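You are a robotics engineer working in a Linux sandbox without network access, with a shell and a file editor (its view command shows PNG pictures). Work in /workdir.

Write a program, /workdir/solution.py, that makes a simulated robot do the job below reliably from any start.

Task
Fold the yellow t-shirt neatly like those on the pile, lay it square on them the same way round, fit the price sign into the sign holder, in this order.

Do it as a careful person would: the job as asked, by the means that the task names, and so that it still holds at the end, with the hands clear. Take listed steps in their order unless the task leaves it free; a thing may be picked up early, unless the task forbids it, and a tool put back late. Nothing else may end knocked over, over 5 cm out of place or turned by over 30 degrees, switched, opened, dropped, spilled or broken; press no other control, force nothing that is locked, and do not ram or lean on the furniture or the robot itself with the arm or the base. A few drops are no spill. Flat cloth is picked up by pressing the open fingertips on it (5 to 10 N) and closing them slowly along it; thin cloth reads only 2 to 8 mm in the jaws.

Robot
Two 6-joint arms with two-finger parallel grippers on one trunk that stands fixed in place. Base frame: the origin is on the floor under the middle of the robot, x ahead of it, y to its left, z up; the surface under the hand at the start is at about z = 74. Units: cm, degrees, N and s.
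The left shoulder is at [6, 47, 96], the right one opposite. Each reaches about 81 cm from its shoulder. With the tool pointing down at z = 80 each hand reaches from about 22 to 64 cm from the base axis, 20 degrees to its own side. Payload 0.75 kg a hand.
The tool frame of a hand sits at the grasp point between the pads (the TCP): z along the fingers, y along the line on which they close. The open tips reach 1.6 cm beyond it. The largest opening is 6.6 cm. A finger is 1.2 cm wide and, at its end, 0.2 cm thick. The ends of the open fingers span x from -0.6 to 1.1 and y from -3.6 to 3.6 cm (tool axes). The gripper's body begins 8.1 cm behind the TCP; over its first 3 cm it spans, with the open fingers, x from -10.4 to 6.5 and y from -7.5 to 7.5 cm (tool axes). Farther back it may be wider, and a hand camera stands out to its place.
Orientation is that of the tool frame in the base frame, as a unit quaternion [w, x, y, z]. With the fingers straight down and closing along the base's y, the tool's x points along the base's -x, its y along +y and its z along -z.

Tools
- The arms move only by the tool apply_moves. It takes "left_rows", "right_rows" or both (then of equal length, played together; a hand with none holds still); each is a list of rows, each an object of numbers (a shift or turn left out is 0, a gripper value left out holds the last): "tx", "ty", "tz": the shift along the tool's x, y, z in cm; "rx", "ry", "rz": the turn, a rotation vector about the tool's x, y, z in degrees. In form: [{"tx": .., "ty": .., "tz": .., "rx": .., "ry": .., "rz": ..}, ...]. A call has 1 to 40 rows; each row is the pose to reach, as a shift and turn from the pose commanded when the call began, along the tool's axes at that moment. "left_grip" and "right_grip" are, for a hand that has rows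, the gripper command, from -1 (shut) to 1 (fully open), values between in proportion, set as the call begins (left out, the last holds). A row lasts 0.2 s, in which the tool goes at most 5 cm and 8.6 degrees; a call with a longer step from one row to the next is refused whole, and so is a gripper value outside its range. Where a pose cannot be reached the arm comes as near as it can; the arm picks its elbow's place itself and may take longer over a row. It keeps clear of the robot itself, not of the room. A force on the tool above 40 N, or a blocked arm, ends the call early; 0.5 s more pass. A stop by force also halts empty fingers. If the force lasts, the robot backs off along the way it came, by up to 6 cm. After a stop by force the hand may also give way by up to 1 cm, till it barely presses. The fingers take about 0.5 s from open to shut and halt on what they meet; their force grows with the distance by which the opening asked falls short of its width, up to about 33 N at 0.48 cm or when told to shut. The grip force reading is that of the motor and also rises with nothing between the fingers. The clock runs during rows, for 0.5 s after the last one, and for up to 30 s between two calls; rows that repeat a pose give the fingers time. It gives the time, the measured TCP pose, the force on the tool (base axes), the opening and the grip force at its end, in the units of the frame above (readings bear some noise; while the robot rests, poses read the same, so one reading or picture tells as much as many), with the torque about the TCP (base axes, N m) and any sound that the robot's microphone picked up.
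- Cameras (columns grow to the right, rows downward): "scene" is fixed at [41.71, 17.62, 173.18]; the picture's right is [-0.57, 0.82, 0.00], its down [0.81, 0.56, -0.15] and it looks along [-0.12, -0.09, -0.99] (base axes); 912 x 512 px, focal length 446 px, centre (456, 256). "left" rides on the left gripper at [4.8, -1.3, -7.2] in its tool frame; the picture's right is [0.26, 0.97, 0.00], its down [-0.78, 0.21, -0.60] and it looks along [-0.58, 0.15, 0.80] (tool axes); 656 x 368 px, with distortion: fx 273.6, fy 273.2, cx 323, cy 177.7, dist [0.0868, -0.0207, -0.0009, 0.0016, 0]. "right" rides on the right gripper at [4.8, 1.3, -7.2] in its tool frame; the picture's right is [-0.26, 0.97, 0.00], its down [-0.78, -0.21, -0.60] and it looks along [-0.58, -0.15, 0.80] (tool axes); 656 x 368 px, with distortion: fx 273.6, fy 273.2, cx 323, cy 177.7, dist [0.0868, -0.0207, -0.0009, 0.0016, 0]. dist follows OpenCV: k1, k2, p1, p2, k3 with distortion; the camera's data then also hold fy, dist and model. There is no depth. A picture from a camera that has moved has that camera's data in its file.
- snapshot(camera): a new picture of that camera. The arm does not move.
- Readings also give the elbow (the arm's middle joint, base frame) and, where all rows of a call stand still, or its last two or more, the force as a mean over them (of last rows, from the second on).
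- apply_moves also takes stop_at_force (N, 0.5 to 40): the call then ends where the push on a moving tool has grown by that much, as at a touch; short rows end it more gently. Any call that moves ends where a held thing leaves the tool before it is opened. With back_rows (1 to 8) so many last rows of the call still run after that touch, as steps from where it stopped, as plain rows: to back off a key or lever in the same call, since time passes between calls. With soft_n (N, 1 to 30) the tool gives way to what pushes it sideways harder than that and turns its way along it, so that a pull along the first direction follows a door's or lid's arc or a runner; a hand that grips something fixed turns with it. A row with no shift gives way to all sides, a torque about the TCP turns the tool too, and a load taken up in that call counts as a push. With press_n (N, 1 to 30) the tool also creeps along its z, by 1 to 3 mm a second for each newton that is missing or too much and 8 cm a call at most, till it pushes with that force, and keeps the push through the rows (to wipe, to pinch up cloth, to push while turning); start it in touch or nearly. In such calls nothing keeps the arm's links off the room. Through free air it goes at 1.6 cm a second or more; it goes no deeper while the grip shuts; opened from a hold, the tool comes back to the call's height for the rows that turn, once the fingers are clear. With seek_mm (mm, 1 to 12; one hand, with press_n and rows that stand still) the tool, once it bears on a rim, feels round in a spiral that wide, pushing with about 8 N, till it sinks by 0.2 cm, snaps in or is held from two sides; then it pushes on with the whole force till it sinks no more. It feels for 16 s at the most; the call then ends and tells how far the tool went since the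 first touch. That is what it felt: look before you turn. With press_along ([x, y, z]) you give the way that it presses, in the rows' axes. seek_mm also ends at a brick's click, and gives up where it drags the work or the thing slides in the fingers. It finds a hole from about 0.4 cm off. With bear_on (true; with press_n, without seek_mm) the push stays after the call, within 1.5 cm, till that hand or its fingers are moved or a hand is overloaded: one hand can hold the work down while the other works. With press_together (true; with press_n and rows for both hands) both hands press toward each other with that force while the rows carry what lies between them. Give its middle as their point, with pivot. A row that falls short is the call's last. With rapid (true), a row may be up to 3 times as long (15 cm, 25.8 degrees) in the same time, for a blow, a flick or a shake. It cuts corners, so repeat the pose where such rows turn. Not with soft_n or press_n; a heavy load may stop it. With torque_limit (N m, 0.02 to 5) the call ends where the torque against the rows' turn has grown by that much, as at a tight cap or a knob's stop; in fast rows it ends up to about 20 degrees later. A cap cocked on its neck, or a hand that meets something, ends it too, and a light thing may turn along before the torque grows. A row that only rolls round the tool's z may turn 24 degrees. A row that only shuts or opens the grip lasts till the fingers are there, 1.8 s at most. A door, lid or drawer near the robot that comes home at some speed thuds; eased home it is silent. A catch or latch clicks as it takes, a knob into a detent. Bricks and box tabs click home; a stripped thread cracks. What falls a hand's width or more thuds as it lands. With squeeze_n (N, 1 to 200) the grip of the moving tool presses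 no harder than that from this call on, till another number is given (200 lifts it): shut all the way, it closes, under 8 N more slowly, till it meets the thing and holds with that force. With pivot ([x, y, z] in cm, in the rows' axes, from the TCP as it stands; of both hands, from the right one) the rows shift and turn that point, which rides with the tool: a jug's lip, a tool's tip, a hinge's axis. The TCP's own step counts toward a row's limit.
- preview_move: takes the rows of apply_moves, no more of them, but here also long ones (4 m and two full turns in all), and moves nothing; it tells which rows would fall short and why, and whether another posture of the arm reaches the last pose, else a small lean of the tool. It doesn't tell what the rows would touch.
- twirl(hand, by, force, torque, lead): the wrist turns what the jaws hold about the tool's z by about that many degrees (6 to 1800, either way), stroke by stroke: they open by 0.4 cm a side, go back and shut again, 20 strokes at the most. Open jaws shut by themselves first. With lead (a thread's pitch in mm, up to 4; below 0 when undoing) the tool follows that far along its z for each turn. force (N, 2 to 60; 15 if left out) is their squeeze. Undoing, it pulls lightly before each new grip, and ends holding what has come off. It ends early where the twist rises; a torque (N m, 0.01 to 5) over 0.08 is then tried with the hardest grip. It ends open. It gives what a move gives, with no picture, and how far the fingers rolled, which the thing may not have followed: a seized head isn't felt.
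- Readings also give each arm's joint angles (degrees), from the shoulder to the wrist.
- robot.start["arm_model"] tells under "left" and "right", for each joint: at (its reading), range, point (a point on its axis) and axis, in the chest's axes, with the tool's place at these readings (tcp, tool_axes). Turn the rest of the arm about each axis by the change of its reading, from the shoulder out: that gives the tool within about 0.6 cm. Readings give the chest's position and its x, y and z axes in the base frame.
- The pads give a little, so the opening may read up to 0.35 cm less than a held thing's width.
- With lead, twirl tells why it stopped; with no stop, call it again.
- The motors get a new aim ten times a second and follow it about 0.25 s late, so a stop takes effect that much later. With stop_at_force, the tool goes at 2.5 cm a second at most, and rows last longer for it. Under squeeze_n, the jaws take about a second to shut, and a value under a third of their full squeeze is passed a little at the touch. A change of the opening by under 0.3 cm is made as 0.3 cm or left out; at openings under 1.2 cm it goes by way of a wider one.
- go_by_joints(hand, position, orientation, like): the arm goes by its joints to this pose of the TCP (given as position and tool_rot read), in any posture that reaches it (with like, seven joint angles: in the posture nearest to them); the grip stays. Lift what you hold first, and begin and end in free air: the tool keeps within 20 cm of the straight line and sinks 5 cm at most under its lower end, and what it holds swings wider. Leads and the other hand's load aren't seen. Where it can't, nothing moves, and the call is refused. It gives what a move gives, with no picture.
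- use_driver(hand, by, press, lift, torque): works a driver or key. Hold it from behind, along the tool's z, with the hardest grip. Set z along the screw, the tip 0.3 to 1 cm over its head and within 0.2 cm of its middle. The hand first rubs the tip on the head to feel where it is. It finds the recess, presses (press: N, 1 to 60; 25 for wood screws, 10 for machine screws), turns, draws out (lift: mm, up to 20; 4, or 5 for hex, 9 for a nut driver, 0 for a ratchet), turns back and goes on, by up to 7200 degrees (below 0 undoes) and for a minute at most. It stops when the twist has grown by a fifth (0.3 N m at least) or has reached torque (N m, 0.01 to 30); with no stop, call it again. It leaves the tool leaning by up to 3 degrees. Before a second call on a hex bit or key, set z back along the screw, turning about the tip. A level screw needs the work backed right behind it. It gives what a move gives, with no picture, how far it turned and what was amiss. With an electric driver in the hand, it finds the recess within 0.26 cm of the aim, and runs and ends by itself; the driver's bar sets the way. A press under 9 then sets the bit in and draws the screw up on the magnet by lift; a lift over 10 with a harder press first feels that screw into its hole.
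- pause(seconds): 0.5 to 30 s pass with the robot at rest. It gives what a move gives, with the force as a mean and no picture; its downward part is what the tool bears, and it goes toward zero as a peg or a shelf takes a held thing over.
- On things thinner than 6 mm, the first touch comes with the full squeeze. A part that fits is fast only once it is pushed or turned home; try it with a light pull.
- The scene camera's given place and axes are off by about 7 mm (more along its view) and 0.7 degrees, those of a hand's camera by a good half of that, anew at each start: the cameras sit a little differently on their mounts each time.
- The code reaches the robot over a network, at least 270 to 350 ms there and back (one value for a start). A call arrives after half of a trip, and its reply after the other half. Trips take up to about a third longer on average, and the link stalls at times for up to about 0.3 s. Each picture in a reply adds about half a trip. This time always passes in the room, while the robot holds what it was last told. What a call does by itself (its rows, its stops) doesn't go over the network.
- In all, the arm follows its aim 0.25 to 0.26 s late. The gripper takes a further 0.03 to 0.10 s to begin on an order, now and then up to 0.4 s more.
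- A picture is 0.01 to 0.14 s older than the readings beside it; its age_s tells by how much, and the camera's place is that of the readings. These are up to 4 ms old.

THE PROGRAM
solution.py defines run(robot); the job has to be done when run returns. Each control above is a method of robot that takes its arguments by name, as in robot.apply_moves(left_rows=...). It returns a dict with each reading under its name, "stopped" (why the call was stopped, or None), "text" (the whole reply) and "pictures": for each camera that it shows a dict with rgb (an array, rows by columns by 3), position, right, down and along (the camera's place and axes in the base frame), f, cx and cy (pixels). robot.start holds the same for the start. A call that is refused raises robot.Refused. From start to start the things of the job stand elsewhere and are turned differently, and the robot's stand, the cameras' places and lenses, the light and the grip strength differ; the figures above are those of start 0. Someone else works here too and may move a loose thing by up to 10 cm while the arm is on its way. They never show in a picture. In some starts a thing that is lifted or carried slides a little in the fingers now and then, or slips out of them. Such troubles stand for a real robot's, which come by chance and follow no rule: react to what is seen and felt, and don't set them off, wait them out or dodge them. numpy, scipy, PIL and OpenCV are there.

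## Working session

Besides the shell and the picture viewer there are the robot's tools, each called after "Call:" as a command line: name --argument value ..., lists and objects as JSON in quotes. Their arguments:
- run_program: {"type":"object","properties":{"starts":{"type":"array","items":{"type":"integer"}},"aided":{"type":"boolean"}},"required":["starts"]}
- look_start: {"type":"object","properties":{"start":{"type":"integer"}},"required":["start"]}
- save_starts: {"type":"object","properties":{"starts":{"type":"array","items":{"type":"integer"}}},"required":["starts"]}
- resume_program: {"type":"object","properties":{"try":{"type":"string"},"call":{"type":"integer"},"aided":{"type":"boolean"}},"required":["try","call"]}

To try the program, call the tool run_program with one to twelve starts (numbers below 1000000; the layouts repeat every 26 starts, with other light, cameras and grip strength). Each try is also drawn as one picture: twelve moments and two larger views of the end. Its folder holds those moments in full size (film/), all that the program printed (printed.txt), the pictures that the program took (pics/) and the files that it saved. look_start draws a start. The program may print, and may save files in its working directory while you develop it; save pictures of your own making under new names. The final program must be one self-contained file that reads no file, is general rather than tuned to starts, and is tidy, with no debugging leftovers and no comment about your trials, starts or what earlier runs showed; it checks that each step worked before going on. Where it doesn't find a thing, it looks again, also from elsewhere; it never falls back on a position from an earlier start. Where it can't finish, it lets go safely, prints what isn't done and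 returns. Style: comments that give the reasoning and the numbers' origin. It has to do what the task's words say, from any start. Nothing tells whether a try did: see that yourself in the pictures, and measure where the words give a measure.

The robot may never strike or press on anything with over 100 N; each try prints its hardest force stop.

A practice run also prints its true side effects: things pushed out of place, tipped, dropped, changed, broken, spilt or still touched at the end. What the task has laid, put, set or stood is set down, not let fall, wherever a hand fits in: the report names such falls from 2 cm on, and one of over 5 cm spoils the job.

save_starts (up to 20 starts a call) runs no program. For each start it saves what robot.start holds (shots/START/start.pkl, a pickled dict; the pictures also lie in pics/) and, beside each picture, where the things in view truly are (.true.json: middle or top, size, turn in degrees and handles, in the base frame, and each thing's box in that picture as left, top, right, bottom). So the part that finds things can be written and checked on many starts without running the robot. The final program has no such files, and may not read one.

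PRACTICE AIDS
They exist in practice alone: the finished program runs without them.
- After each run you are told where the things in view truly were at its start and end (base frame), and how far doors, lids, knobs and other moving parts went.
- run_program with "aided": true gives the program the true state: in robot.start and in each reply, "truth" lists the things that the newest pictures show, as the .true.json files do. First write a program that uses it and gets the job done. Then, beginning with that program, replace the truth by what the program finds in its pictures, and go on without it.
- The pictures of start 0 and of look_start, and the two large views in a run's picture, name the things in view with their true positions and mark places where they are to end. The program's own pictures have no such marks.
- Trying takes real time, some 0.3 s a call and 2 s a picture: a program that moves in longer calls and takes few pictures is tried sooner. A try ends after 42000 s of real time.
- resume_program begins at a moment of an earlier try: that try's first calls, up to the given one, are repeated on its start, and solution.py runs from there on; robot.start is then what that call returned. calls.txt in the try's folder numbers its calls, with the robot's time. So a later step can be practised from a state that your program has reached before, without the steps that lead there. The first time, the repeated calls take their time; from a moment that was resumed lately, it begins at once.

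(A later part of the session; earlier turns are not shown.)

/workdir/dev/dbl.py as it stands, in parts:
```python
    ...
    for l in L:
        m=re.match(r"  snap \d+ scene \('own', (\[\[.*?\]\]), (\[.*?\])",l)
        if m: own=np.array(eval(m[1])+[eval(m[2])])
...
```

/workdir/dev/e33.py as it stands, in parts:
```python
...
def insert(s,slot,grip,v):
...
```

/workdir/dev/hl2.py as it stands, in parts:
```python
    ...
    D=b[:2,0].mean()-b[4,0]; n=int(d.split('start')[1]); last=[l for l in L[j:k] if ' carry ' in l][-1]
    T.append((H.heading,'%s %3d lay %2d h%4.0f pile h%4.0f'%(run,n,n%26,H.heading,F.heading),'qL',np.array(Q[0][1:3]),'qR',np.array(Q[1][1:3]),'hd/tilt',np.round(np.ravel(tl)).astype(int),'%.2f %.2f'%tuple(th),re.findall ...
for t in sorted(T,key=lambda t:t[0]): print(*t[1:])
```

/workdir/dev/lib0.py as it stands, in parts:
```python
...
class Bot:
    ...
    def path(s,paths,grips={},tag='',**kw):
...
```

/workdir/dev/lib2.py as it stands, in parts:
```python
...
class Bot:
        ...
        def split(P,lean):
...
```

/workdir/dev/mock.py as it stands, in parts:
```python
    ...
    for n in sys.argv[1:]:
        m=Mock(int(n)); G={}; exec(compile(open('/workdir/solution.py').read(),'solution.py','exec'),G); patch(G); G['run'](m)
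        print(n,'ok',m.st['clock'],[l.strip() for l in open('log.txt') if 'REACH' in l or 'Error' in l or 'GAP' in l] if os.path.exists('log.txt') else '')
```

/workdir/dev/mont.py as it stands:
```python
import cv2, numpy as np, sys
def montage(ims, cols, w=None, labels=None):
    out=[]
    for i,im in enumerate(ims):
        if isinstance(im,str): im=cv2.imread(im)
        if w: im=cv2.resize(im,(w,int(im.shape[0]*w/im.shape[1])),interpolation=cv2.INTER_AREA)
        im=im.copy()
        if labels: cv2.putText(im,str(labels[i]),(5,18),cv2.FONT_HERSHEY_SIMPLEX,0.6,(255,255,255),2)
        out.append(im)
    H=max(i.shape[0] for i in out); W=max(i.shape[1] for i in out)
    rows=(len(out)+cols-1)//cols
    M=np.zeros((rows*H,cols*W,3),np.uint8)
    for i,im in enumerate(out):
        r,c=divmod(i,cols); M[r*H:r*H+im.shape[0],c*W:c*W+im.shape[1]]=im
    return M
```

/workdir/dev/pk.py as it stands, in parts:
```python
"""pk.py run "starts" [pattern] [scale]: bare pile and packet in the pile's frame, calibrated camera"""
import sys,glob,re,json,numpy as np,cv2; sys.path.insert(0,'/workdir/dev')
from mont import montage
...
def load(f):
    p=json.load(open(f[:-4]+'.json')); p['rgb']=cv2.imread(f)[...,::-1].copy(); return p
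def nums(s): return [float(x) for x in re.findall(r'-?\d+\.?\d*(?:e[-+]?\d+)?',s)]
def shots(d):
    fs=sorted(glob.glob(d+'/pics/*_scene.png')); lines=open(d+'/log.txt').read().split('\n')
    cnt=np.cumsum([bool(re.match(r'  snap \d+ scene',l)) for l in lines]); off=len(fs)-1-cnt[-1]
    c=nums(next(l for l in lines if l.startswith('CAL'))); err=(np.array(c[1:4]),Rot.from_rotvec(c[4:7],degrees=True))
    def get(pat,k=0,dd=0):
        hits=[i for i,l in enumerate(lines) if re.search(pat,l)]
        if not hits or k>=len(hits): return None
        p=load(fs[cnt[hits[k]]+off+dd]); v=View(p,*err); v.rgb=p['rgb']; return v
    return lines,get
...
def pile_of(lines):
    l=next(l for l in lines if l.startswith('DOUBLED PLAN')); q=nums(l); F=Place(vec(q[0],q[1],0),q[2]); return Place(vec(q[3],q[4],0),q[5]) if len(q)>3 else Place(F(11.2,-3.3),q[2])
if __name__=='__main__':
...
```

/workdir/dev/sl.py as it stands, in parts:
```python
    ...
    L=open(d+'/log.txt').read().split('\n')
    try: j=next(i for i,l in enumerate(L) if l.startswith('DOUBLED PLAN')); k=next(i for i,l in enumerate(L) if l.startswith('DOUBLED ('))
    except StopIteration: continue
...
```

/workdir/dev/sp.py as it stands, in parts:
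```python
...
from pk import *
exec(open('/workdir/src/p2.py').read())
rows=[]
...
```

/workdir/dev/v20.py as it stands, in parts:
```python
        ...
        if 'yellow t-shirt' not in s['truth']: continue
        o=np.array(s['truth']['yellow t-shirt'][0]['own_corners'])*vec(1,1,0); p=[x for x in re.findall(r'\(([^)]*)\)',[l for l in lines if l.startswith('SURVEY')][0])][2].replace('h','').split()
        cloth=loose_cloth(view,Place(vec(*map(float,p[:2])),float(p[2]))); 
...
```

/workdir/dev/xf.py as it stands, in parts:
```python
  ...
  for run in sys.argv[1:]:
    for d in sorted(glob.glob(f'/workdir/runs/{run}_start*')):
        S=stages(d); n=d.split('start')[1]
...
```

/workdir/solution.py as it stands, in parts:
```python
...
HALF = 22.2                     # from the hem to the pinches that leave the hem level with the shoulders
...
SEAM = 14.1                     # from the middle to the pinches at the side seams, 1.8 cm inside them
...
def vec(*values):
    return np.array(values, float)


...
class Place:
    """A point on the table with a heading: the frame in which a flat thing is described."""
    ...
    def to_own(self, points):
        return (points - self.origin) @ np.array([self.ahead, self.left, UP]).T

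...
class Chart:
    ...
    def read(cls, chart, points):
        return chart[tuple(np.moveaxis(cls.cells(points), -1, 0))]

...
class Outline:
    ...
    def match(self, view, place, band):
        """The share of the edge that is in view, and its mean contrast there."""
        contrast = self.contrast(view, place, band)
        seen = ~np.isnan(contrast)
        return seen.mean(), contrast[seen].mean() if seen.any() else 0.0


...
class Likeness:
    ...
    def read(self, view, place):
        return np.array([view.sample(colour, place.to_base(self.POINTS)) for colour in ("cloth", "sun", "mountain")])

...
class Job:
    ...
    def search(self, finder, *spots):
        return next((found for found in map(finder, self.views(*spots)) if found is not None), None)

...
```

```bash
cd /workdir; cat > dev/xr.py <<'EOF'
"""xr.py RUNS: what explains the hem's length after doubling (DEV logs)"""
import sys; sys.path.insert(0,'/workdir/dev')
from pk import *
exec(open('/workdir/src/p2.py').read())
np.set_printoptions(precision=1,suppress=True,linewidth=240,sign=' ',floatmode='fixed')
def P(t): t=t.replace('h','').split(); return Place(vec(*map(float,t[:2])),float(t[2]))
def own(l):
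    m=re.match(r"  snap \d+ scene \('own', (\[\[.*?\]\]), (\[.*?\])",l)
    return np.array(eval(m[1])+[eval(m[2])]) if m else None
def hands(l):
    out={}
    for m in re.finditer(r"([lr]) \[([^\]]*)\] e\[([^\]]*)\] F\[([^\]]*)\] o([\d.]+) g([\d.]+) q\[([^\]]*)\]",l):
        out[m[1]]=(np.array(nums(m[2])),np.array(nums(m[3])),np.array(nums(m[4])),float(m[5]),np.array(nums(m[7])))
    return out
rows=[]
for run in sys.argv[1:]:
  for d in sorted(glob.glob(f'runs/{run}_start*')):
    if not os.path.exists(d+'/log.txt') if 'os' in dir() else False: continue
    try: L=open(d+'/log.txt').read().split('\n')
    except FileNotFoundError: continue
    sol=open(d+'/solution.py').read(); H=float(re.search(r'^HALF = ([\d.]+)',sol,re.M)[1])
    m=re.search(r'"left": Grip\(line\((-?[\d.]+), SEAM',sol); offL=float(m[1]) if m else 0
    cal=nums(next(l for l in L if l.startswith('CAL')))
    for k in [i for i,l in enumerate(L) if l.startswith('DOUBLED PLAN')]:
        f=max(i for i in range(k) if L[i].startswith('FLAT (')); hem=P(re.findall(r'\(([^)]*)\)',L[f])[1]); q=nums(L[f].split(')')[2])
        tuck=25.5-q[3] if len(q)>3 else 0; tuck=tuck*(tuck>1.5)
        o=[own(l) for l in L[f:k] if own(l) is not None]
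        nd=[i for i in range(k,len(L)) if L[i].startswith('DOUBLED (')]
        if not o or not nd: continue
        o=hem.to_own(o[-1]); F=P(re.findall(r'\(([^)]*)\)',L[k])[0]); t=[own(l) for l in L[k:nd[0]] if own(l) is not None]
        if not t: continue
        t=F.to_own(t[0])
        miss={'l':[],'r':[]}; ls=[l for l in L[f:k] if re.match(r'\[\d+ (pinch|shut_on|touch)',l)]
        # last round for each hand
        res={}
        for h in 'lr':
            seq=[(l.split()[1],hands(l)[h]) for l in ls if h in hands(l)]
            ups=[i for i in range(len(seq)-1) if seq[i][1][0][2]-seq[i+1][1][0][2]>0.9 and seq[i][1][3]>3]
            if not ups: break
            tgt=seq[ups[0]][1][0]-seq[ups[0]][1][1]
            i=ups[-1]
            a=lambda p:(p-tgt)@hem.ahead
            res[h]=(len(ups),a(seq[i+1][1][0]),a(seq[i+2][1][0]),a(seq[-1][1][0]),seq[-1][1][3],seq[i+1][1][0][2]-tgt[2]+2.4,seq[-1][1][4])
        if len(res)<2: continue
        l,r=res['l'],res['r']
        pl=H-tuck+offL-o[0,0]+l[1]; pr=H-tuck-o[1,0]+r[1]
        print(run,d.split('start')[1].ljust(3),'h%4.0f'%hem.heading,'H%.1f tuck%.1f'%(H,tuck),'hem',o[:2,0],'L',l[0],np.array(l[1:4]),'%.2f'%l[4],'R',r[0],np.array(r[1:4]),'%.2f'%r[4],'pinch %.1f %.1f'%(pl,pr),'-> hem',t[:2,0],'neck %.1f'%t[4,0],'diff %5.1f %5.1f'%(t[0,0]-t[4,0],t[1,0]-t[4,0]),'cal',int(cal[0]),np.array(cal[7:15]))
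        rows.append([int(run),int(d.split('start')[1]),hem.heading,H,tuck,o[0,0],o[1,0],*l[:6],*r[:6],offL,t[0,0],t[1,0],t[4,0],*cal[7:15],*l[6],*r[6]])
np.save('/tmp/xr.npy',np.array(rows))
EOF
python3 dev/xr.py 036 038 039 040 043 046 048
```

```text
036 53  h -60 H22.4 tuck0.0 hem [-1.0 -0.9] L 1 [ 0.1  0.2  0.5] 0.30 R 1 [-0.1 -0.2 -0.3] 0.40 pinch 23.4 23.1 -> hem [ 17.4  20.4] neck 7.2 diff  10.3  13.3 cal 8 [ 0.2 -0.8 -0.2  0.1 -0.3  0.7  0.3 -0.1]
036 55  h -40 H22.4 tuck-0.0 hem [ 0.6 -0.0] L 1 [ 0.5  0.6  0.8] 0.25 R 1 [-0.1 -0.0  0.3] 0.32 pinch 22.3 22.3 -> hem [ 17.0  23.0] neck 16.1 diff   0.9   6.9 cal 8 [-0.3  1.1 -0.1  0.1 -0.2  0.2  0.0 -0.2]
036 60  h -30 H22.4 tuck0.0 hem [-0.8  1.2] L 1 [-0.2 -0.0  0.4] 0.30 R 1 [-0.0 -0.0  0.1] 0.29 pinch 22.9 21.1 -> hem [ 20.2  19.9] neck 18.5 diff   1.8   1.4 cal 8 [ 1.0 -3.0  0.2  0.1  0.8 -2.6 -0.1 -0.0]
036 70  h -46 H22.4 tuck0.0 hem [ 3.0  5.4] L 1 [ 0.0  0.0  0.3] 0.40 R 1 [-0.0 -0.1 -0.3] 0.20 pinch 19.4 16.9 -> hem [ 21.1  22.2] neck 20.0 diff   1.2   2.2 cal 8 [ 0.5 -1.4 -0.1  0.1 -0.3  0.7  0.1 -0.1]
036 79  h -64 H22.4 tuck-0.0 hem [-0.7 -0.2] L 1 [-0.1  0.2  0.4] 0.31 R 1 [-0.1 -0.2 -0.4] 0.31 pinch 23.0 22.4 -> hem [ 19.1  21.3] neck 17.4 diff   1.7   3.9 cal 8 [ 0.2 -1.1 -0.3 -0.1 -0.2  0.5  0.3  0.0]
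036 80  h -19 H22.4 tuck-0.0 hem [ 1.1  1.1] L 1 [-0.1  0.1  0.2] 0.27 R 2 [-0.3 -0.2 -0.0] 0.31 pinch 21.2 21.0 -> hem [ 18.5  18.3] neck 21.1 diff  -2.6  -2.8 cal 8 [-0.2  0.6 -0.1  0.1  0.0 -0.1  0.1 -0.1]
036 81  h -66 H22.4 tuck-0.0 hem [ 0.1 -0.0] L 1 [ 0.3  0.3  0.5] 0.30 R 1 [-0.1 -0.1 -0.3] 0.25 pinch 22.6 22.3 -> hem [ 18.5  21.8] neck 18.9 diff  -0.4   2.8 cal 8 [-0.4  1.2 -0.0  0.0 -0.0 -0.0  0.0 -0.1]
036 86  h -22 H22.4 tuck-0.0 hem [ 0.3  0.5] L 1 [-0.4 -0.2  0.1] 0.40 R 1 [-0.1  0.1  0.1] 0.32 pinch 21.7 21.8 -> hem [ 20.3  20.4] neck 19.9 diff   0.5   0.5 cal 7 [ 0.9 -2.8 -0.0  0.1  0.8 -2.9  0.0 -0.1]
036 91  h -60 H22.4 tuck-0.0 hem [ 0.5  2.5] L 1 [-0.2  0.0  0.2] 0.25 R 1 [ 0.0 -0.1 -0.2] 0.34 pinch 21.6 19.9 -> hem [ 20.1  21.4] neck 19.9 diff   0.2   1.5 cal 8 [-0.2  0.8  0.1  0.1  0.4 -1.0 -0.1 -0.1]
036 94  h -21 H22.4 tuck0.0 hem [ 1.5  0.9] L 1 [-0.3 -0.0  0.1] 0.37 R 1 [-0.1 -0.0  0.1] 0.31 pinch 20.6 21.3 -> hem [ 20.0  20.4] neck 20.7 diff  -0.7  -0.3 cal 7 [-0.2  0.8  0.1  0.1  1.1 -3.7 -0.1  0.0]
038 104 h -44 H22.2 tuck-0.0 hem [ 0.4  1.0] L 1 [-0.4 -0.3  0.0] 0.30 R 1 [-0.0 -0.1  0.0] 0.34 pinch 21.4 21.2 -> hem [ 18.7  21.0] neck 19.4 diff  -0.6   1.6 cal 8 [-0.6  2.1 -0.1 -0.1  0.6 -2.1  0.1 -0.0]
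038 107 h -59 H22.2 tuck-0.0 hem [ 0.0 -0.1] L 1 [ 0.2  0.2  0.6] 0.27 R 1 [ 0.0 -0.1 -0.4] 0.29 pinch 22.4 22.3 -> hem [ 15.7  20.8] neck 18.8 diff  -3.1   2.0 cal 8 [-0.2  0.8  0.1  0.1 -0.2  0.7 -0.0 -0.1]
038 112 h -19 H22.2 tuck0.0 hem [ 0.7  0.5] L 1 [-0.3 -0.1  0.1] 0.34 R 2 [ 0.1  0.2  0.3] 0.23 pinch 21.1 21.9 -> hem [ 19.1  20.5] neck 21.0 diff  -1.9  -0.4 cal 7 [ 0.8 -2.5 -0.0 -0.0  0.9 -3.2 -0.0  0.0]
038 117 h -70 H22.2 tuck-0.0 hem [ 1.0  0.8] L 1 [-0.1 -0.1  0.4] 0.19 R 1 [ 0.0 -0.2 -0.5] 0.30 pinch 21.1 21.4 -> hem [ 18.0  20.9] neck 21.7 diff  -3.7  -0.8 cal 7 [-0.4  1.4  0.0  0.1  0.2 -0.8  0.1 -0.1]
038 120 h -15 H22.2 tuck0.0 hem [ 2.2  0.7] L 1 [-0.3 -0.1  0.2] 0.27 R 1 [ 0.1  0.1  0.4] 0.34 pinch 19.7 21.5 -> hem [ 19.2  20.5] neck 20.9 diff  -1.7  -0.4 cal 8 [-0.2  0.7 -0.0  0.0  1.2 -3.7 -0.1  0.0]
038 123 h -48 H22.2 tuck-0.0 hem [ 0.8  1.1] L 2 [ 0.1  0.3  0.4] 0.20 R 1 [ 0.1  0.1  0.1] 0.30 pinch 21.5 21.2 -> hem [ 17.7  20.2] neck 21.6 diff  -3.9  -1.4 cal 8 [-0.2  0.9  0.2  0.2  1.0 -3.3 -0.1 -0.2]
038 127 h -55 H22.2 tuck-0.0 hem [-0.4  1.6] L 1 [ 0.3  0.3  0.5] 0.24 R 1 [-0.0 -0.1 -0.2] 0.33 pinch 22.8 20.6 -> hem [ 20.1  20.9] neck 19.5 diff   0.6   1.4 cal 7 [-0.1  0.5 -0.0  0.0 -0.4  1.1  0.0 -0.1]
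038 129 h -58 H22.2 tuck-0.0 hem [-0.0  0.2] L 1 [-0.2 -0.0  0.2] 0.24 R 1 [ 0.0 -0.1 -0.3] 0.31 pinch 22.1 22.0 -> hem [ 18.5  21.2] neck 19.2 diff  -0.7   1.9 cal 8 [-0.8  2.4 -0.1 -0.2  0.1 -0.1 -0.1  0.2]
038 135 h -47 H22.2 tuck-0.0 hem [ 0.3  0.1] L 1 [-0.1  0.1  0.3] 0.34 R 1 [ 0.1  0.1 -0.0] 0.27 pinch 21.8 22.3 -> hem [ 16.0  20.1] neck 19.9 diff  -3.9   0.2 cal 8 [ 0.1 -0.4  0.1  0.0  0.9 -2.6 -0.1  0.1]
039 107 h -60 H22.2 tuck-0.0 hem [ 0.3 -0.2] L 1 [ 0.1  0.1  0.5] 0.27 R 1 [ 0.1 -0.0 -0.4] 0.32 pinch 22.0 22.5 -> hem [ 19.3  20.9] neck 20.1 diff  -0.9   0.8 cal 8 [-0.2  0.8  0.1  0.1 -0.2  0.7 -0.0 -0.1]
039 112 h -18 H22.2 tuck-0.0 hem [ 0.7  0.6] L 1 [-0.2  0.0  0.1] 0.32 R 1 [-0.1 -0.0  0.3] 0.27 pinch 21.3 21.5 -> hem [ 19.3  20.3] neck 20.5 diff  -1.2  -0.2 cal 7 [ 0.8 -2.5 -0.0 -0.0  0.9 -3.1 -0.0  0.0]
039 117 h -65 H22.2 tuck-0.0 hem [ 0.8  0.9] L 1 [-0.2 -0.0  0.4] 0.32 R 1 [ 0.1 -0.0 -0.4] 0.29 pinch 21.2 21.4 -> hem [ 19.0  21.5] neck 20.2 diff  -1.1   1.3 cal 7 [-0.4  1.3 -0.0  0.2  0.2 -0.8  0.1 -0.1]
039 120 h -23 H22.2 tuck-0.0 hem [ 1.5  0.8] L 1 [-0.3 -0.2  0.1] 0.21 R 1 [-0.1 -0.0  0.1] 0.24 pinch 20.4 21.3 -> hem [ 17.3  20.0] neck 22.0 diff  -4.7  -2.0 cal 8 [-0.2  0.5 -0.0 -0.0  1.2 -3.6 -0.1  0.1]
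039 121 h -61 H22.2 tuck-0.0 hem [ 0.2  0.6] L 1 [ 0.1  0.2  0.4] 0.29 R 1 [ 0.0 -0.1 -0.3] 0.29 pinch 22.1 21.6 -> hem [ 18.9  20.0] neck 20.4 diff  -1.5  -0.3 cal 7 [ 0.6 -1.7  0.1  0.1  0.3 -1.0 -0.1 -0.2]
039 122 h -62 H22.2 tuck-0.0 hem [ 3.9  2.1] L 1 [-0.3 -0.1  0.2] 0.31 R 1 [-0.3 -0.3 -0.6] 0.29 pinch 18.1 19.8 -> hem [ 20.1  20.6] neck 19.4 diff   0.7   1.2 cal 8 [ 0.3 -1.3 -0.1  0.0 -0.1  0.2 -0.0 -0.2]
039 123 h -56 H22.2 tuck2.6 hem [-2.6 -2.7] L 2 [-0.0  0.0  0.2] 0.20 R 1 [ 0.1  0.0  0.1] 0.28 pinch 22.2 22.3 -> hem [ 16.3  21.3] neck 20.1 diff  -3.8   1.2 cal 8 [-0.2  0.8  0.2  0.2  1.0 -3.2 -0.1 -0.2]
039 125 h -63 H22.2 tuck0.0 hem [ 0.7  0.4] L 1 [-0.1  0.0  0.3] 0.32 R 1 [ 0.1  0.1 -0.0] 0.29 pinch 21.4 22.0 -> hem [ 20.1  20.4] neck 20.6 diff  -0.5  -0.2 cal 7 [ 0.6 -1.8  0.1  0.1  1.6 -5.2 -0.1 -0.1]
039 127 h -44 H22.2 tuck-0.0 hem [-0.3  0.4] L 1 [ 0.1  0.2  0.5] 0.19 R 1 [-0.3 -0.3 -0.4] 0.33 pinch 22.6 21.5 -> hem [ 19.5  21.2] neck 19.6 diff  -0.1   1.6 cal 7 [-0.1  0.5 -0.0  0.0 -0.4  1.1  0.0 -0.1]
039 135 h -45 H22.2 tuck-0.0 hem [ 0.6  0.1] L 1 [-0.0  0.2  0.4] 0.34 R 2 [-0.0 -0.0  0.2] 0.18 pinch 21.6 22.1 -> hem [ 19.1  21.3] neck 21.0 diff  -1.9   0.3 cal 8 [ 0.1 -0.4  0.1  0.0  0.9 -2.7 -0.1  0.1]
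040 108 h -46 H22.2 tuck0.0 hem [ 0.6  1.2] L 1 [-0.2  0.0  0.3] 0.32 R 1 [ 0.0 -0.1 -0.1] 0.32 pinch 20.9 21.0 -> hem [ 19.8  21.2] neck 19.9 diff  -0.1   1.3 cal 8 [-0.6  2.0 -0.0  0.2 -2.2  7.1 -0.1 -0.3]
040 110 h -56 H22.2 tuck-0.0 hem [ 1.8  1.1] L 1 [-0.1  0.1  0.2] 0.31 R 1 [-0.1 -0.2 -0.4] 0.33 pinch 19.8 21.0 -> hem [ 18.9  21.1] neck 19.6 diff  -0.7   1.5 cal 7 [-0.9  3.0 -0.0  0.1 -0.9  2.7 -0.0 -0.1]
040 112 h -16 H22.2 tuck-0.0 hem [ 0.8  0.5] L 1 [-0.3 -0.1  0.1] 0.32 R 2 [ 0.1  0.1  0.5] 0.27 pinch 20.6 21.8 -> hem [ 19.1  22.0] neck 20.8 diff  -1.7   1.2 cal 7 [ 0.8 -2.6 -0.0 -0.0  1.0 -3.2  0.0  0.0]
040 113 h -50 H22.2 tuck-0.0 hem [ 0.4  0.8] L 1 [-0.2 -0.0  0.3] 0.28 R 1 [ 0.1  0.1 -0.1] 0.32 pinch 21.2 21.5 -> hem [ 18.0  20.4] neck 21.1 diff  -3.0  -0.7 cal 8 [ 0.2 -0.4  0.1 -0.0  0.7 -1.9 -0.1  0.1]
040 117 h -64 H22.2 tuck-0.0 hem [ 0.7  0.7] L 1 [ 0.3  0.3  0.6] 0.30 R 1 [ 0.1  0.0 -0.2] 0.30 pinch 21.3 21.6 -> hem [ 19.8  20.6] neck 20.3 diff  -0.5   0.3 cal 7 [-0.4  1.2 -0.0  0.1  0.3 -0.8  0.1 -0.1]
040 118 h -63 H22.2 tuck-0.0 hem [ 0.2 -0.4] L 1 [ 0.0  0.1  0.4] 0.29 R 1 [ 0.0 -0.1 -0.4] 0.32 pinch 21.5 22.6 -> hem [ 18.7  20.8] neck 19.9 diff  -1.2   0.9 cal 8 [-0.1  0.5  0.4 -0.0  1.3 -3.7 -0.3  0.2]
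040 119 h -43 H22.2 tuck-0.0 hem [ 0.4  0.5] L 1 [-0.2 -0.1  0.2] 0.33 R 1 [ 0.0 -0.1 -0.3] 0.22 pinch 21.1 21.7 -> hem [ 19.0  20.3] neck 20.9 diff  -1.8  -0.5 cal 8 [ 1.0 -3.0 -0.0  0.2 -0.7  2.0 -0.0 -0.2]
040 122 h -64 H22.2 tuck-0.0 hem [-0.4  2.4] L 2 [-0.3 -0.2  0.0] 0.31 R 1 [-0.2 -0.3 -0.6] 0.22 pinch 21.8 19.5 -> hem [ 19.5  20.3] neck 19.9 diff  -0.3   0.5 cal 8 [ 0.3 -1.1 -0.1  0.0 -0.1  0.1 -0.0 -0.2]
040 123 h -50 H22.2 tuck-0.0 hem [ 0.9  0.7] L 1 [-0.1 -0.0  0.5] 0.25 R 1 [ 0.2  0.1  0.2] 0.30 pinch 20.7 21.7 -> hem [ 18.3  20.6] neck 20.3 diff  -2.0   0.3 cal 8 [-0.2  0.8  0.2  0.2  1.0 -3.2 -0.1 -0.2]
040 124 h -69 H22.2 tuck-0.0 hem [ 1.0  0.3] L 1 [-0.1  0.0  0.3] 0.34 R 1 [ 0.2  0.1 -0.1] 0.38 pinch 20.6 22.1 -> hem [ 18.5  21.7] neck 20.7 diff  -2.2   0.9 cal 8 [-0.9  3.0  0.0 -0.1  0.2 -0.6 -0.1  0.1]
040 126 h -65 H22.2 tuck-0.0 hem [ 0.4  0.6] L 1 [-0.2 -0.0  0.2] 0.26 R 1 [-0.1 -0.3 -0.4] 0.29 pinch 21.1 21.5 -> hem [ 19.8  20.6] neck 20.4 diff  -0.6   0.2 cal 8 [ 0.4 -1.1  0.0  0.1 -0.4  1.3 -0.1  0.0]
040 135 h -46 H22.2 tuck-0.0 hem [ 0.2  0.3] L 1 [ 0.1  0.1  0.6] 0.32 R 1 [ 0.1  0.1 -0.0] 0.24 pinch 21.6 22.0 -> hem [ 19.2  20.6] neck 20.2 diff  -1.0   0.4 cal 8 [ 0.1 -0.3  0.1  0.0  0.9 -2.6 -0.1  0.1]
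043 157 h -63 H22.2 tuck0.0 hem [-0.6  0.6] L 1 [-0.1  0.0  0.3] 0.34 R 1 [-0.0 -0.1 -0.5] 0.31 pinch 22.2 21.5 -> hem [ 20.8  21.1] neck 18.3 diff   2.5   2.8 cal 7 [ 0.2 -0.5 -0.2 -0.1  0.2 -0.4  0.0  0.2]
043 158 h  -5 H22.2 tuck0.0 hem [ 1.3  1.5] L 1 [-0.2 -0.0  0.2] 0.23 R 1 [-0.0  0.1  0.3] 0.29 pinch 20.2 20.7 -> hem [ 19.4  19.6] neck 20.7 diff  -1.3  -1.2 cal 8 [-0.2  0.6 -0.1  0.1 -0.0 -0.1  0.1 -0.1]
043 160 h -35 H22.2 tuck-0.0 hem [ 0.8  0.9] L 1 [-0.2  0.0  0.3] 0.34 R 2 [ 0.0 -0.0  0.1] 0.31 pinch 20.6 21.3 -> hem [ 19.8  18.0] neck 20.3 diff  -0.5  -2.3 cal 8 [-0.4  1.5  0.0  0.3 -2.2  6.7  0.0 -0.3]
043 161 h -42 H22.2 tuck-0.0 hem [ 0.3  0.3] L 1 [ 0.3  0.3  0.4] 0.27 R 1 [-0.1 -0.2  0.0] 0.21 pinch 21.7 21.8 -> hem [ 18.8  20.3] neck 20.3 diff  -1.5  -0.0 cal 7 [ 0.2 -0.3  0.1  0.1  1.1 -3.2 -0.2  0.1]
043 169 h -68 H22.2 tuck-0.0 hem [ 7.0  1.2] L 1 [-0.1  0.1  0.3] 0.34 R 1 [ 0.0 -0.1 -0.1] 0.30 pinch 14.6 21.0 -> hem [ 20.1  21.3] neck 20.5 diff  -0.4   0.8 cal 8 [-0.3  0.9 -0.0  0.1  0.3 -0.9  0.1 -0.1]
043 172 h -12 H22.2 tuck0.0 hem [ 0.9  0.4] L 1 [-0.2  0.1  0.1] 0.29 R 1 [-0.1 -0.1  0.2] 0.35 pinch 20.6 21.7 -> hem [ 19.9  20.4] neck 20.5 diff  -0.5  -0.1 cal 7 [-0.3  1.1  0.1  0.2  1.1 -3.5 -0.0 -0.2]
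043 173 h -45 H22.2 tuck-0.0 hem [ 0.2 -0.2] L 1 [ 0.1  0.1  0.5] 0.30 R 1 [-0.2 -0.2 -0.1] 0.32 pinch 21.6 22.2 -> hem [ 19.3  20.1] neck 20.4 diff  -1.1  -0.3 cal 8 [ 0.6 -1.7  0.0  0.1  0.2 -0.6 -0.1 -0.0]
043 174 h -39 H22.2 tuck0.0 hem [-0.8 -0.5] L 3 [-0.3 -0.2  0.0] 0.29 R 1 [ 0.3  0.2  0.5] 0.20 pinch 22.2 23.0 -> hem [ 16.4  19.1] neck 20.5 diff  -4.1  -1.4 cal 8 [ 0.1 -0.8 -0.2 -0.2 -0.3  0.8  0.2  0.1]
043 175 h -34 H22.2 tuck-0.0 hem [ 1.3  1.7] L 3 [-0.7 -0.6 -0.3] 0.32 R 1 [-0.1  0.0 -0.1] 0.21 pinch 19.7 20.4 -> hem [ 14.3  20.2] neck 21.9 diff  -7.6  -1.6 cal 8 [-0.0  0.2  0.0  0.1  0.8 -2.8 -0.1 -0.1]
043 180 h -52 H22.2 tuck-0.0 hem [ 0.2  1.0] L 1 [-0.2 -0.0  0.2] 0.26 R 1 [ 0.1 -0.1 -0.4] 0.30 pinch 21.3 21.3 -> hem [ 20.0  20.5] neck 20.8 diff  -0.8  -0.3 cal 8 [-0.1  0.3  0.0 -0.0 -0.6  1.9 -0.0 -0.2]
043 181 h -37 H22.2 tuck-0.0 hem [ 0.2  0.0] L 1 [ 0.5  0.5  0.7] 0.32 R 1 [-0.2 -0.1  0.1] 0.28 pinch 21.9 22.0 -> hem [ 18.2  20.2] neck 20.1 diff  -1.9   0.0 cal 8 [-1.1  3.6  0.2  0.1  0.0 -0.2 -0.1 -0.1]
043 199 h -44 H22.2 tuck-0.0 hem [ 0.1  0.3] L 1 [-0.1  0.0  0.2] 0.35 R 1 [-0.1  0.0  0.2] 0.30 pinch 21.6 21.9 -> hem [ 18.7  18.9] neck 20.0 diff  -1.3  -1.1 cal 8 [ 0.5 -1.8  0.1 -0.0  0.2 -0.5 -0.1 -0.0]
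046 210 h -55 H22.2 tuck-0.0 hem [ 1.0  1.4] L 1 [-0.1  0.1  0.4] 0.24 R 1 [ 0.1 -0.0 -0.2] 0.35 pinch 20.6 20.9 -> hem [ 18.1  21.5] neck 21.5 diff  -3.4  -0.0 cal 8 [-0.2  0.6 -0.1  0.1  0.0 -0.2  0.0 -0.1]
046 212 h -52 H22.2 tuck0.0 hem [ 0.4  1.1] L 2 [ 0.1  0.2  0.4] 0.30 R 1 [ 0.0 -0.0 -0.1] 0.30 pinch 21.4 21.1 -> hem [ 19.2  21.1] neck 19.2 diff  -0.0   1.9 cal 7 [-0.2  0.5 -0.3  0.0 -2.1  6.8  0.1 -0.1]
046 213 h -38 H22.2 tuck0.0 hem [ 0.4  0.6] L 1 [-0.2  0.0  0.2] 0.26 R 1 [ 0.1  0.0 -0.1] 0.20 pinch 21.1 21.7 -> hem [ 19.5  20.9] neck 21.2 diff  -1.6  -0.2 cal 8 [ 0.1 -0.2  0.2 -0.0  1.0 -2.6 -0.2  0.1]
046 216 h -24 H22.2 tuck-0.0 hem [-0.3 -0.2] L 1 [ 0.0  0.2  0.2] 0.36 R 1 [-0.1 -0.0  0.2] 0.24 pinch 22.0 22.3 -> hem [ 20.7  21.4] neck 19.8 diff   0.9   1.6 cal 8 [ 0.9 -2.9 -0.0 -0.1  0.9 -3.1  0.0  0.1]
046 217 h -59 H22.2 tuck-0.0 hem [ 0.6  0.6] L 1 [-0.1  0.1  0.3] 0.32 R 1 [ 0.2  0.0 -0.1] 0.32 pinch 21.0 21.8 -> hem [ 18.6  20.4] neck 20.2 diff  -1.6   0.2 cal 8 [ 0.2 -0.5  0.1 -0.1  0.6 -1.4 -0.2  0.1]
046 221 h -65 H22.2 tuck0.0 hem [ 0.5 -0.3] L 1 [-0.0 -0.0  0.3] 0.27 R 1 [ 0.0 -0.0  0.1] 0.31 pinch 21.2 22.5 -> hem [ 18.0  22.3] neck 19.4 diff  -1.3   2.9 cal 8 [-0.7  1.9 -0.2  0.2  0.2 -0.9  0.1 -0.2]
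046 224 h -43 H22.2 tuck-0.0 hem [ 1.2  1.3] L 1 [-0.3 -0.1  0.1] 0.30 R 1 [-0.0  0.0 -0.3] 0.23 pinch 20.2 20.9 -> hem [ 18.3  20.2] neck 21.5 diff  -3.2  -1.3 cal 8 [-0.3  0.8  0.0  0.1  1.3 -4.1 -0.1  0.0]
046 225 h -55 H22.2 tuck-0.0 hem [ 0.4  0.1] L 1 [ 0.1  0.3  0.5] 0.32 R 1 [-0.1 -0.2 -0.3] 0.34 pinch 21.5 22.0 -> hem [ 19.1  19.9] neck 20.2 diff  -1.1  -0.3 cal 8 [ 0.5 -1.4  0.0  0.1  0.3 -1.1  0.0 -0.2]
046 226 h -42 H22.2 tuck-0.0 hem [ 4.8  1.5] L 1 [ 0.5  0.6  0.8] 0.29 R 1 [-0.7 -0.6 -0.2] 0.19 pinch 17.4 20.0 -> hem [ 20.6  18.3] neck 19.9 diff   0.7  -1.6 cal 8 [ 0.4 -1.3 -0.1  0.1 -0.3  0.6  0.0 -0.2]
046 231 h -45 H22.2 tuck0.0 hem [ 0.1  0.3] L 2 [-0.2 -0.2  0.2] 0.27 R 2 [ 0.1  0.1 -0.0] 0.30 pinch 21.4 22.1 -> hem [ 16.9  21.3] neck 19.9 diff  -3.0   1.3 cal 8 [-0.1  0.4 -0.2 -0.0 -0.3  0.9  0.2  0.0]
046 233 h -44 H22.2 tuck0.0 hem [-0.4 -0.1] L 1 [-0.1 -0.0  0.4] 0.27 R 1 [-0.1 -0.1 -0.2] 0.30 pinch 22.0 22.2 -> hem [ 18.0  21.2] neck 19.9 diff  -1.9   1.3 cal 8 [-0.7  2.4  0.1 -0.2  0.1 -0.2 -0.1  0.2]
048 246 h -12 H22.2 tuck-0.0 hem [ 0.3  0.2] L 1 [-0.1 -0.0  0.3] 0.35 R 1 [ 0.1  0.2  0.4] 0.43 pinch 21.3 22.1 -> hem [ 19.6  19.7] neck 13.7 diff   5.8   6.0 cal 8 [-0.9  3.0  0.0 -0.1 -0.3  0.8  0.0  0.0]
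048 249 h -54 H22.2 tuck-0.0 hem [ 0.2  0.2] L 1 [-0.3 -0.1  0.1] 0.36 R 1 [-0.0 -0.2 -0.4] 0.32 pinch 21.2 22.0 -> hem [ 19.4  21.7] neck 20.3 diff  -1.0   1.4 cal 8 [ 0.9 -2.9 -0.0  0.3 -0.5  1.6 -0.0 -0.3]
048 250 h -44 H22.2 tuck-0.0 hem [ 1.2  1.1] L 1 [-0.1 -0.1  0.2] 0.40 R 1 [ 0.1  0.0 -0.1] 0.36 pinch 20.4 21.1 -> hem [ 18.2  20.4] neck 7.3 diff  10.9  13.1 cal 8 [-0.2  0.7  0.0  0.0  1.3 -4.1 -0.1 -0.1]
048 251 h -50 H22.2 tuck0.0 hem [ 0.4  0.1] L 1 [ 0.1  0.2  0.3] 0.31 R 1 [ 0.1  0.1 -0.1] 0.31 pinch 21.5 22.2 -> hem [ 18.4  20.5] neck 19.9 diff  -1.5   0.6 cal 8 [ 0.5 -1.6  0.1  0.0  0.2 -0.5 -0.1 -0.1]
048 251 h -44 H22.2 tuck-0.0 hem [ 8.0 -0.1] L 1 [ 0.0  0.2  0.5] 0.27 R 1 [ 0.1  0.0 -0.1] 0.31 pinch 13.7 22.3 -> hem [ 18.6  20.3] neck 20.2 diff  -1.6   0.1 cal 8 [ 0.5 -1.6  0.1  0.0  0.2 -0.5 -0.1 -0.1]
048 253 h -55 H22.2 tuck-0.0 hem [ 0.8  1.4] L 1 [-0.2 -0.1  0.1] 0.28 R 1 [ 0.1 -0.1 -0.3] 0.28 pinch 20.7 20.9 -> hem [ 20.0  20.6] neck 21.2 diff  -1.2  -0.6 cal 8 [-0.2  1.0  0.1  0.1  0.9 -2.6 -0.3 -0.2]
048 253 h -57 H22.2 tuck0.0 hem [ 1.3  1.2] L 1 [ 0.0  0.0  0.4] 0.32 R 1 [-0.0 -0.1 -0.3] 0.24 pinch 20.4 21.0 -> hem [ 18.4  20.6] neck 21.5 diff  -3.2  -1.0 cal 8 [-0.2  1.0  0.1  0.1  0.9 -2.6 -0.3 -0.2]
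048 256 h -65 H22.2 tuck-0.0 hem [ 0.7  0.6] L 1 [-0.3  0.0  0.2] 0.32 R 1 [ 0.1 -0.0 -0.2] 0.27 pinch 20.8 21.7 -> hem [ 20.0  20.2] neck 20.6 diff  -0.6  -0.4 cal 8 [ 0.4 -1.1  0.1  0.1 -0.5  1.4  0.0 -0.1]
048 256 h -66 H22.2 tuck0.0 hem [ 0.8  0.5] L 1 [-0.0 -0.0  0.2] 0.32 R 1 [-0.1 -0.2 -0.4] 0.29 pinch 20.8 21.6 -> hem [ 18.9  19.3] neck 20.2 diff  -1.2  -0.8 cal 8 [ 0.4 -1.1  0.1  0.1 -0.5  1.4  0.0 -0.1]
048 259 h -48 H22.2 tuck-0.0 hem [-0.1 -0.3] L 1 [-0.0  0.1  0.3] 0.27 R 1 [-0.3 -0.4 -0.3] 0.30 pinch 21.8 22.2 -> hem [ 17.8  20.1] neck 19.5 diff  -1.7   0.7 cal 8 [-0.7  2.4  0.1 -0.1 -0.1  0.2 -0.0  0.1]
048 259 h -46 H22.2 tuck0.0 hem [-0.2  0.9] L 1 [ 0.6  0.6  0.8] 0.27 R 1 [ 0.0 -0.1 -0.3] 0.27 pinch 22.5 21.3 -> hem [ 17.5  20.0] neck 19.1 diff  -1.7   0.9 cal 8 [-0.7  2.4  0.1 -0.1 -0.1  0.2 -0.0  0.1]
048 261 h -53 H22.2 tuck-0.0 hem [-0.1 -0.3] L 1 [-0.1  0.1  0.3] 0.31 R 1 [ 0.1  0.1 -0.3] 0.29 pinch 21.7 22.6 -> hem [ 19.7  20.6] neck 19.3 diff   0.3   1.2 cal 7 [-0.1  0.1 -0.4  0.2 -0.3  0.5  0.5 -0.3]
048 261 h -50 H22.2 tuck0.0 hem [ 6.6 -0.5] L 1 [ 0.4  0.4  0.6] 0.34 R 1 [ 0.1  0.0 -0.1] 0.26 pinch 15.5 22.8 -> hem [ 19.8  20.0] neck 19.4 diff   0.4   0.6 cal 7 [-0.1  0.1 -0.4  0.2 -0.3  0.5  0.5 -0.3]
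048 270 h -62 H22.2 tuck-0.0 hem [ 1.3  0.8] L 1 [-0.2 -0.0  0.3] 0.34 R 1 [ 0.0 -0.1 -0.3] 0.34 pinch 20.2 21.4 -> hem [ 18.1  20.8] neck 20.1 diff  -2.0   0.8 cal 7 [-0.7  2.4  0.2  0.0  0.4 -0.8 -0.2 -0.0]
048 287 h -62 H22.2 tuck0.0 hem [-0.0  0.3] L 1 [-0.2  0.1  0.4] 0.33 R 1 [-0.0 -0.0 -0.2] 0.33 pinch 21.5 21.9 -> hem [ 19.7  20.9] neck 19.0 diff   0.7   2.0 cal 8 [ 0.2 -1.0 -0.3  0.0 -0.1  0.0  0.2 -0.1]
048 287 h -60 H22.2 tuck0.0 hem [-0.4 -0.1] L 1 [-0.0  0.2  0.5] 0.31 R 1 [ 0.1 -0.1 -0.3] 0.29 pinch 22.0 22.4 -> hem [ 21.2  20.8] neck 18.5 diff   2.7   2.3 cal 8 [ 0.2 -1.0 -0.3  0.0 -0.1  0.0  0.2 -0.1]
```

```bash
cd /workdir; cat > /tmp/reg.py <<'EOF'
import numpy as np
np.set_printoptions(precision=2,suppress=True,linewidth=200)
R=np.load('/tmp/xr.npy')
names='run start head H tuck hL hR nL tL pL sL oL zL nR tR pR sR oR zR offL HL HR neck c0 c1 c2 c3 c4 c5 c6 c7'.split()
D={n:R[:,i] for i,n in enumerate(names)}
ok=(D['neck']>17)&(np.abs(D['hL']-D['hR'])<1.3)&(D['tuck']==0)&(D['hL']<2)
D={n:v[ok] for n,v in D.items()}; print(ok.sum())
y=D['neck']; print('sd',y.std(), 'mean',y.mean())
def reg(y,**X):
    A=np.column_stack([np.ones(len(y)),*X.values()]); c=np.linalg.lstsq(A,y,rcond=None)[0]; r=y-A@c
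    se=np.sqrt(np.diag(np.linalg.inv(A.T@A)))*r.std()
    print('res %.2f'%r.std(),{k:'%.2f±%.2f'%(a,b) for k,a,b in zip(['1',*X],c,se)}); return r
v=(D['hL']+D['hR'])/2; t=(D['tL']+D['tR']+D['offL'])/2+D['H']-22.2
print('vision',v.mean(),v.std(),'touch',t.std())
for nm,y in (('neck',D['neck']),('hemR-neck',D['HR']-D['neck'])):
    print(nm,y.mean(),y.std())
    reg(y,v=v); reg(y,v=v,t=t); reg(y,v=v,t=t,o=D['oL']+D['oR']); reg(y,v=v,t=t,o=D['oL']+D['oR'],head=D['head']); reg(y,v=v,t=t,o=D['oL']+D['oR'],c0=D['c0'],c4=D['c4'],n=D['nL']+D['nR'])
    reg(y,c0=D['c0'],c4=D['c4'],c2=D['c2'],c3=D['c3'],c6=D['c6'],c7=D['c7'])
print('v'); reg(v,c0=D['c0'],c4=D['c4'],c2=D['c2'],c3=D['c3'],c6=D['c6'],c7=D['c7'],head=D['head'])
EOF
python3 /tmp/reg.py; sed -n '/^def fingertip_offset/,/^def mount_error/p' src/p3.py
```

```text
64
sd 0.878500157087949 mean 20.216416956632116
vision 0.4790887294862114 0.4897400680134614 touch 0.16203550633846164
neck 20.216416956632116 0.878500157087949
res 0.68 {'1': '19.67±0.12', 'v': '1.14±0.17'}
res 0.67 {'1': '19.59±0.15', 'v': '1.10±0.18', 't': '-0.50±0.53'}
res 0.60 {'1': '22.77±0.77', 'v': '1.06±0.16', 't': '-0.74±0.48', 'o': '-5.47±1.31'}
res 0.59 {'1': '23.02±0.77', 'v': '1.01±0.16', 't': '-0.64±0.47', 'o': '-5.16±1.30', 'head': '0.01±0.00'}
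res 0.51 {'1': '21.57±0.84', 'v': '1.08±0.14', 't': '-0.76±0.42', 'o': '-4.41±1.20', 'c0': '0.29±0.14', 'c4': '0.30±0.09', 'n': '0.23±0.13'}
res 0.69 {'1': '19.94±0.10', 'c0': '0.02±0.18', 'c4': '0.36±0.14', 'c2': '-0.45±1.26', 'c3': '2.34±1.50', 'c6': '-2.60±1.27', 'c7': '-0.62±1.31'}
hemR-neck 0.3620335746566961 1.3122550012950749
res 1.12 {'1': '1.02±0.20', 'v': '-1.38±0.29'}
res 1.12 {'1': '1.14±0.25', 'v': '-1.34±0.29', 't': '0.69±0.88'}
res 1.05 {'1': '-2.70±1.36', 'v': '-1.29±0.28', 't': '0.98±0.84', 'o': '6.59±2.31'}
res 1.00 {'1': '-3.40±1.32', 'v': '-1.15±0.27', 't': '0.68±0.80', 'o': '5.73±2.21', 'head': '-0.02±0.01'}
res 0.98 {'1': '-1.04±1.60', 'v': '-1.38±0.27', 't': '0.70±0.80', 'o': '5.46±2.28', 'c0': '-0.55±0.26', 'c4': '-0.17±0.17', 'n': '-0.45±0.26'}
res 1.13 {'1': '0.61±0.17', 'c0': '-0.25±0.29', 'c4': '-0.22±0.22', 'c2': '-2.66±2.05', 'c3': '-1.74±2.44', 'c6': '0.84±2.07', 'c7': '1.73±2.13'}
v
res 0.37 {'1': '0.72±0.16', 'c0': '-0.32±0.10', 'c4': '0.07±0.07', 'c2': '-1.48±0.66', 'c3': '2.00±0.79', 'c6': '-2.22±0.67', 'c7': '-0.16±0.69', 'head': '0.01±0.00'}
def fingertip_offset(view, empty, tip, along):
    """Where a picture shows the shut fingers' tip, less where it is read; None if it is hidden.

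    The fingers are the grey wedge that the picture without hands doesn't show.
    """
    ray = tip - view.position
    place = Place(tip, heading_of(along - ray * along[2] / ray[2]))
    steps = np.arange(-6, 6, 0.1)
    own = np.stack(np.meshgrid(steps, steps, tip[2], indexing="ij"), -1)[:, :, 0]
    points = place.to_base(own)
    labels, count = ndimage.label(ndimage.binary_opening(view.sample("grey", points) - empty.sample("grey", points) > 0.4))
    if not count:
        return None
    wedge = own[labels == np.bincount(labels.ravel())[1:].argmax() + 1]
    back = wedge[:, 0].max() - wedge[:, 0]
    end = wedge[back < 0.25].mean(0)
    # The wedge widens by 0.9 cm for each cm; the gripper's body, if it hides the tip, is blunt.
    widths = [np.ptp(wedge[back < depth, 1]) for depth in (0.55, 1.55)]
    if widths[0] > 1.3 or not 0.8 < widths[1] < 3 or not view.sees(place(end[0] + 1, end[1], tip[2])[None])[0]:
        return None
    return place(end[0] + 0.3, end[1]) - place.origin


def fit_errors(picture, sightings):
    """The errors of the scene camera (shift, turn) and of both arms, from sightings of fingertips.

    A sighting is (hand, pose as read, the tip's pixel). An arm's waist and forearm are read
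    wrongly by angles that cancel at the tip when the tool points down, 64 cm from the waist's
    axis and 20 cm from the forearm's; with a straight wrist the tip is up to 3 cm off.
    """
    def misfit(x):
        camera = Camera(picture, x[:3], Rot.from_rotvec(x[3:6], degrees=True))
        errors = dict(zip(HANDS, x[6:].reshape(2, 4)))
        terms = [x[:6] / vec(0.6, 0.6, 1.0, 0.6, 0.6, 0.6)]
        for waist, roll, dx, dy in errors.values():
            terms.append([waist / 1.3, (roll + 3.2 * waist) / 0.6, dx / 0.3, dy / 0.3])
        for hand, read, pixel in sightings:
            point, turn = true_pose(hand, read, errors[hand])
            tip = point + TIP * turn.apply(UP)
            off = (camera.project(tip) - pixel) / camera.focal * (camera.position - tip)[2] / 0.15
            terms.append(off / (1 + off @ off / 9) ** 0.25)       # a stray sighting counts less
        return np.concatenate(terms)

    x = least_squares(misfit, np.zeros(14)).x
    return (x[:3], Rot.from_rotvec(x[3:6], degrees=True)), dict(zip(HANDS, x[6:].reshape(2, 4)))


def mount_error(view, point, turn):
```

```bash
cd /workdir; python3 dev/un.py 049 "298 299 300 301 302 303 304 305 306 307 308 310" packet 11 4; cp view/a.jpg view/b.jpg;  python3 dev/un.py 047 "234 235 236 237 238 239 240 241 242 243 244 245" doubled,packet 7 6
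```

```text
(no output)
```

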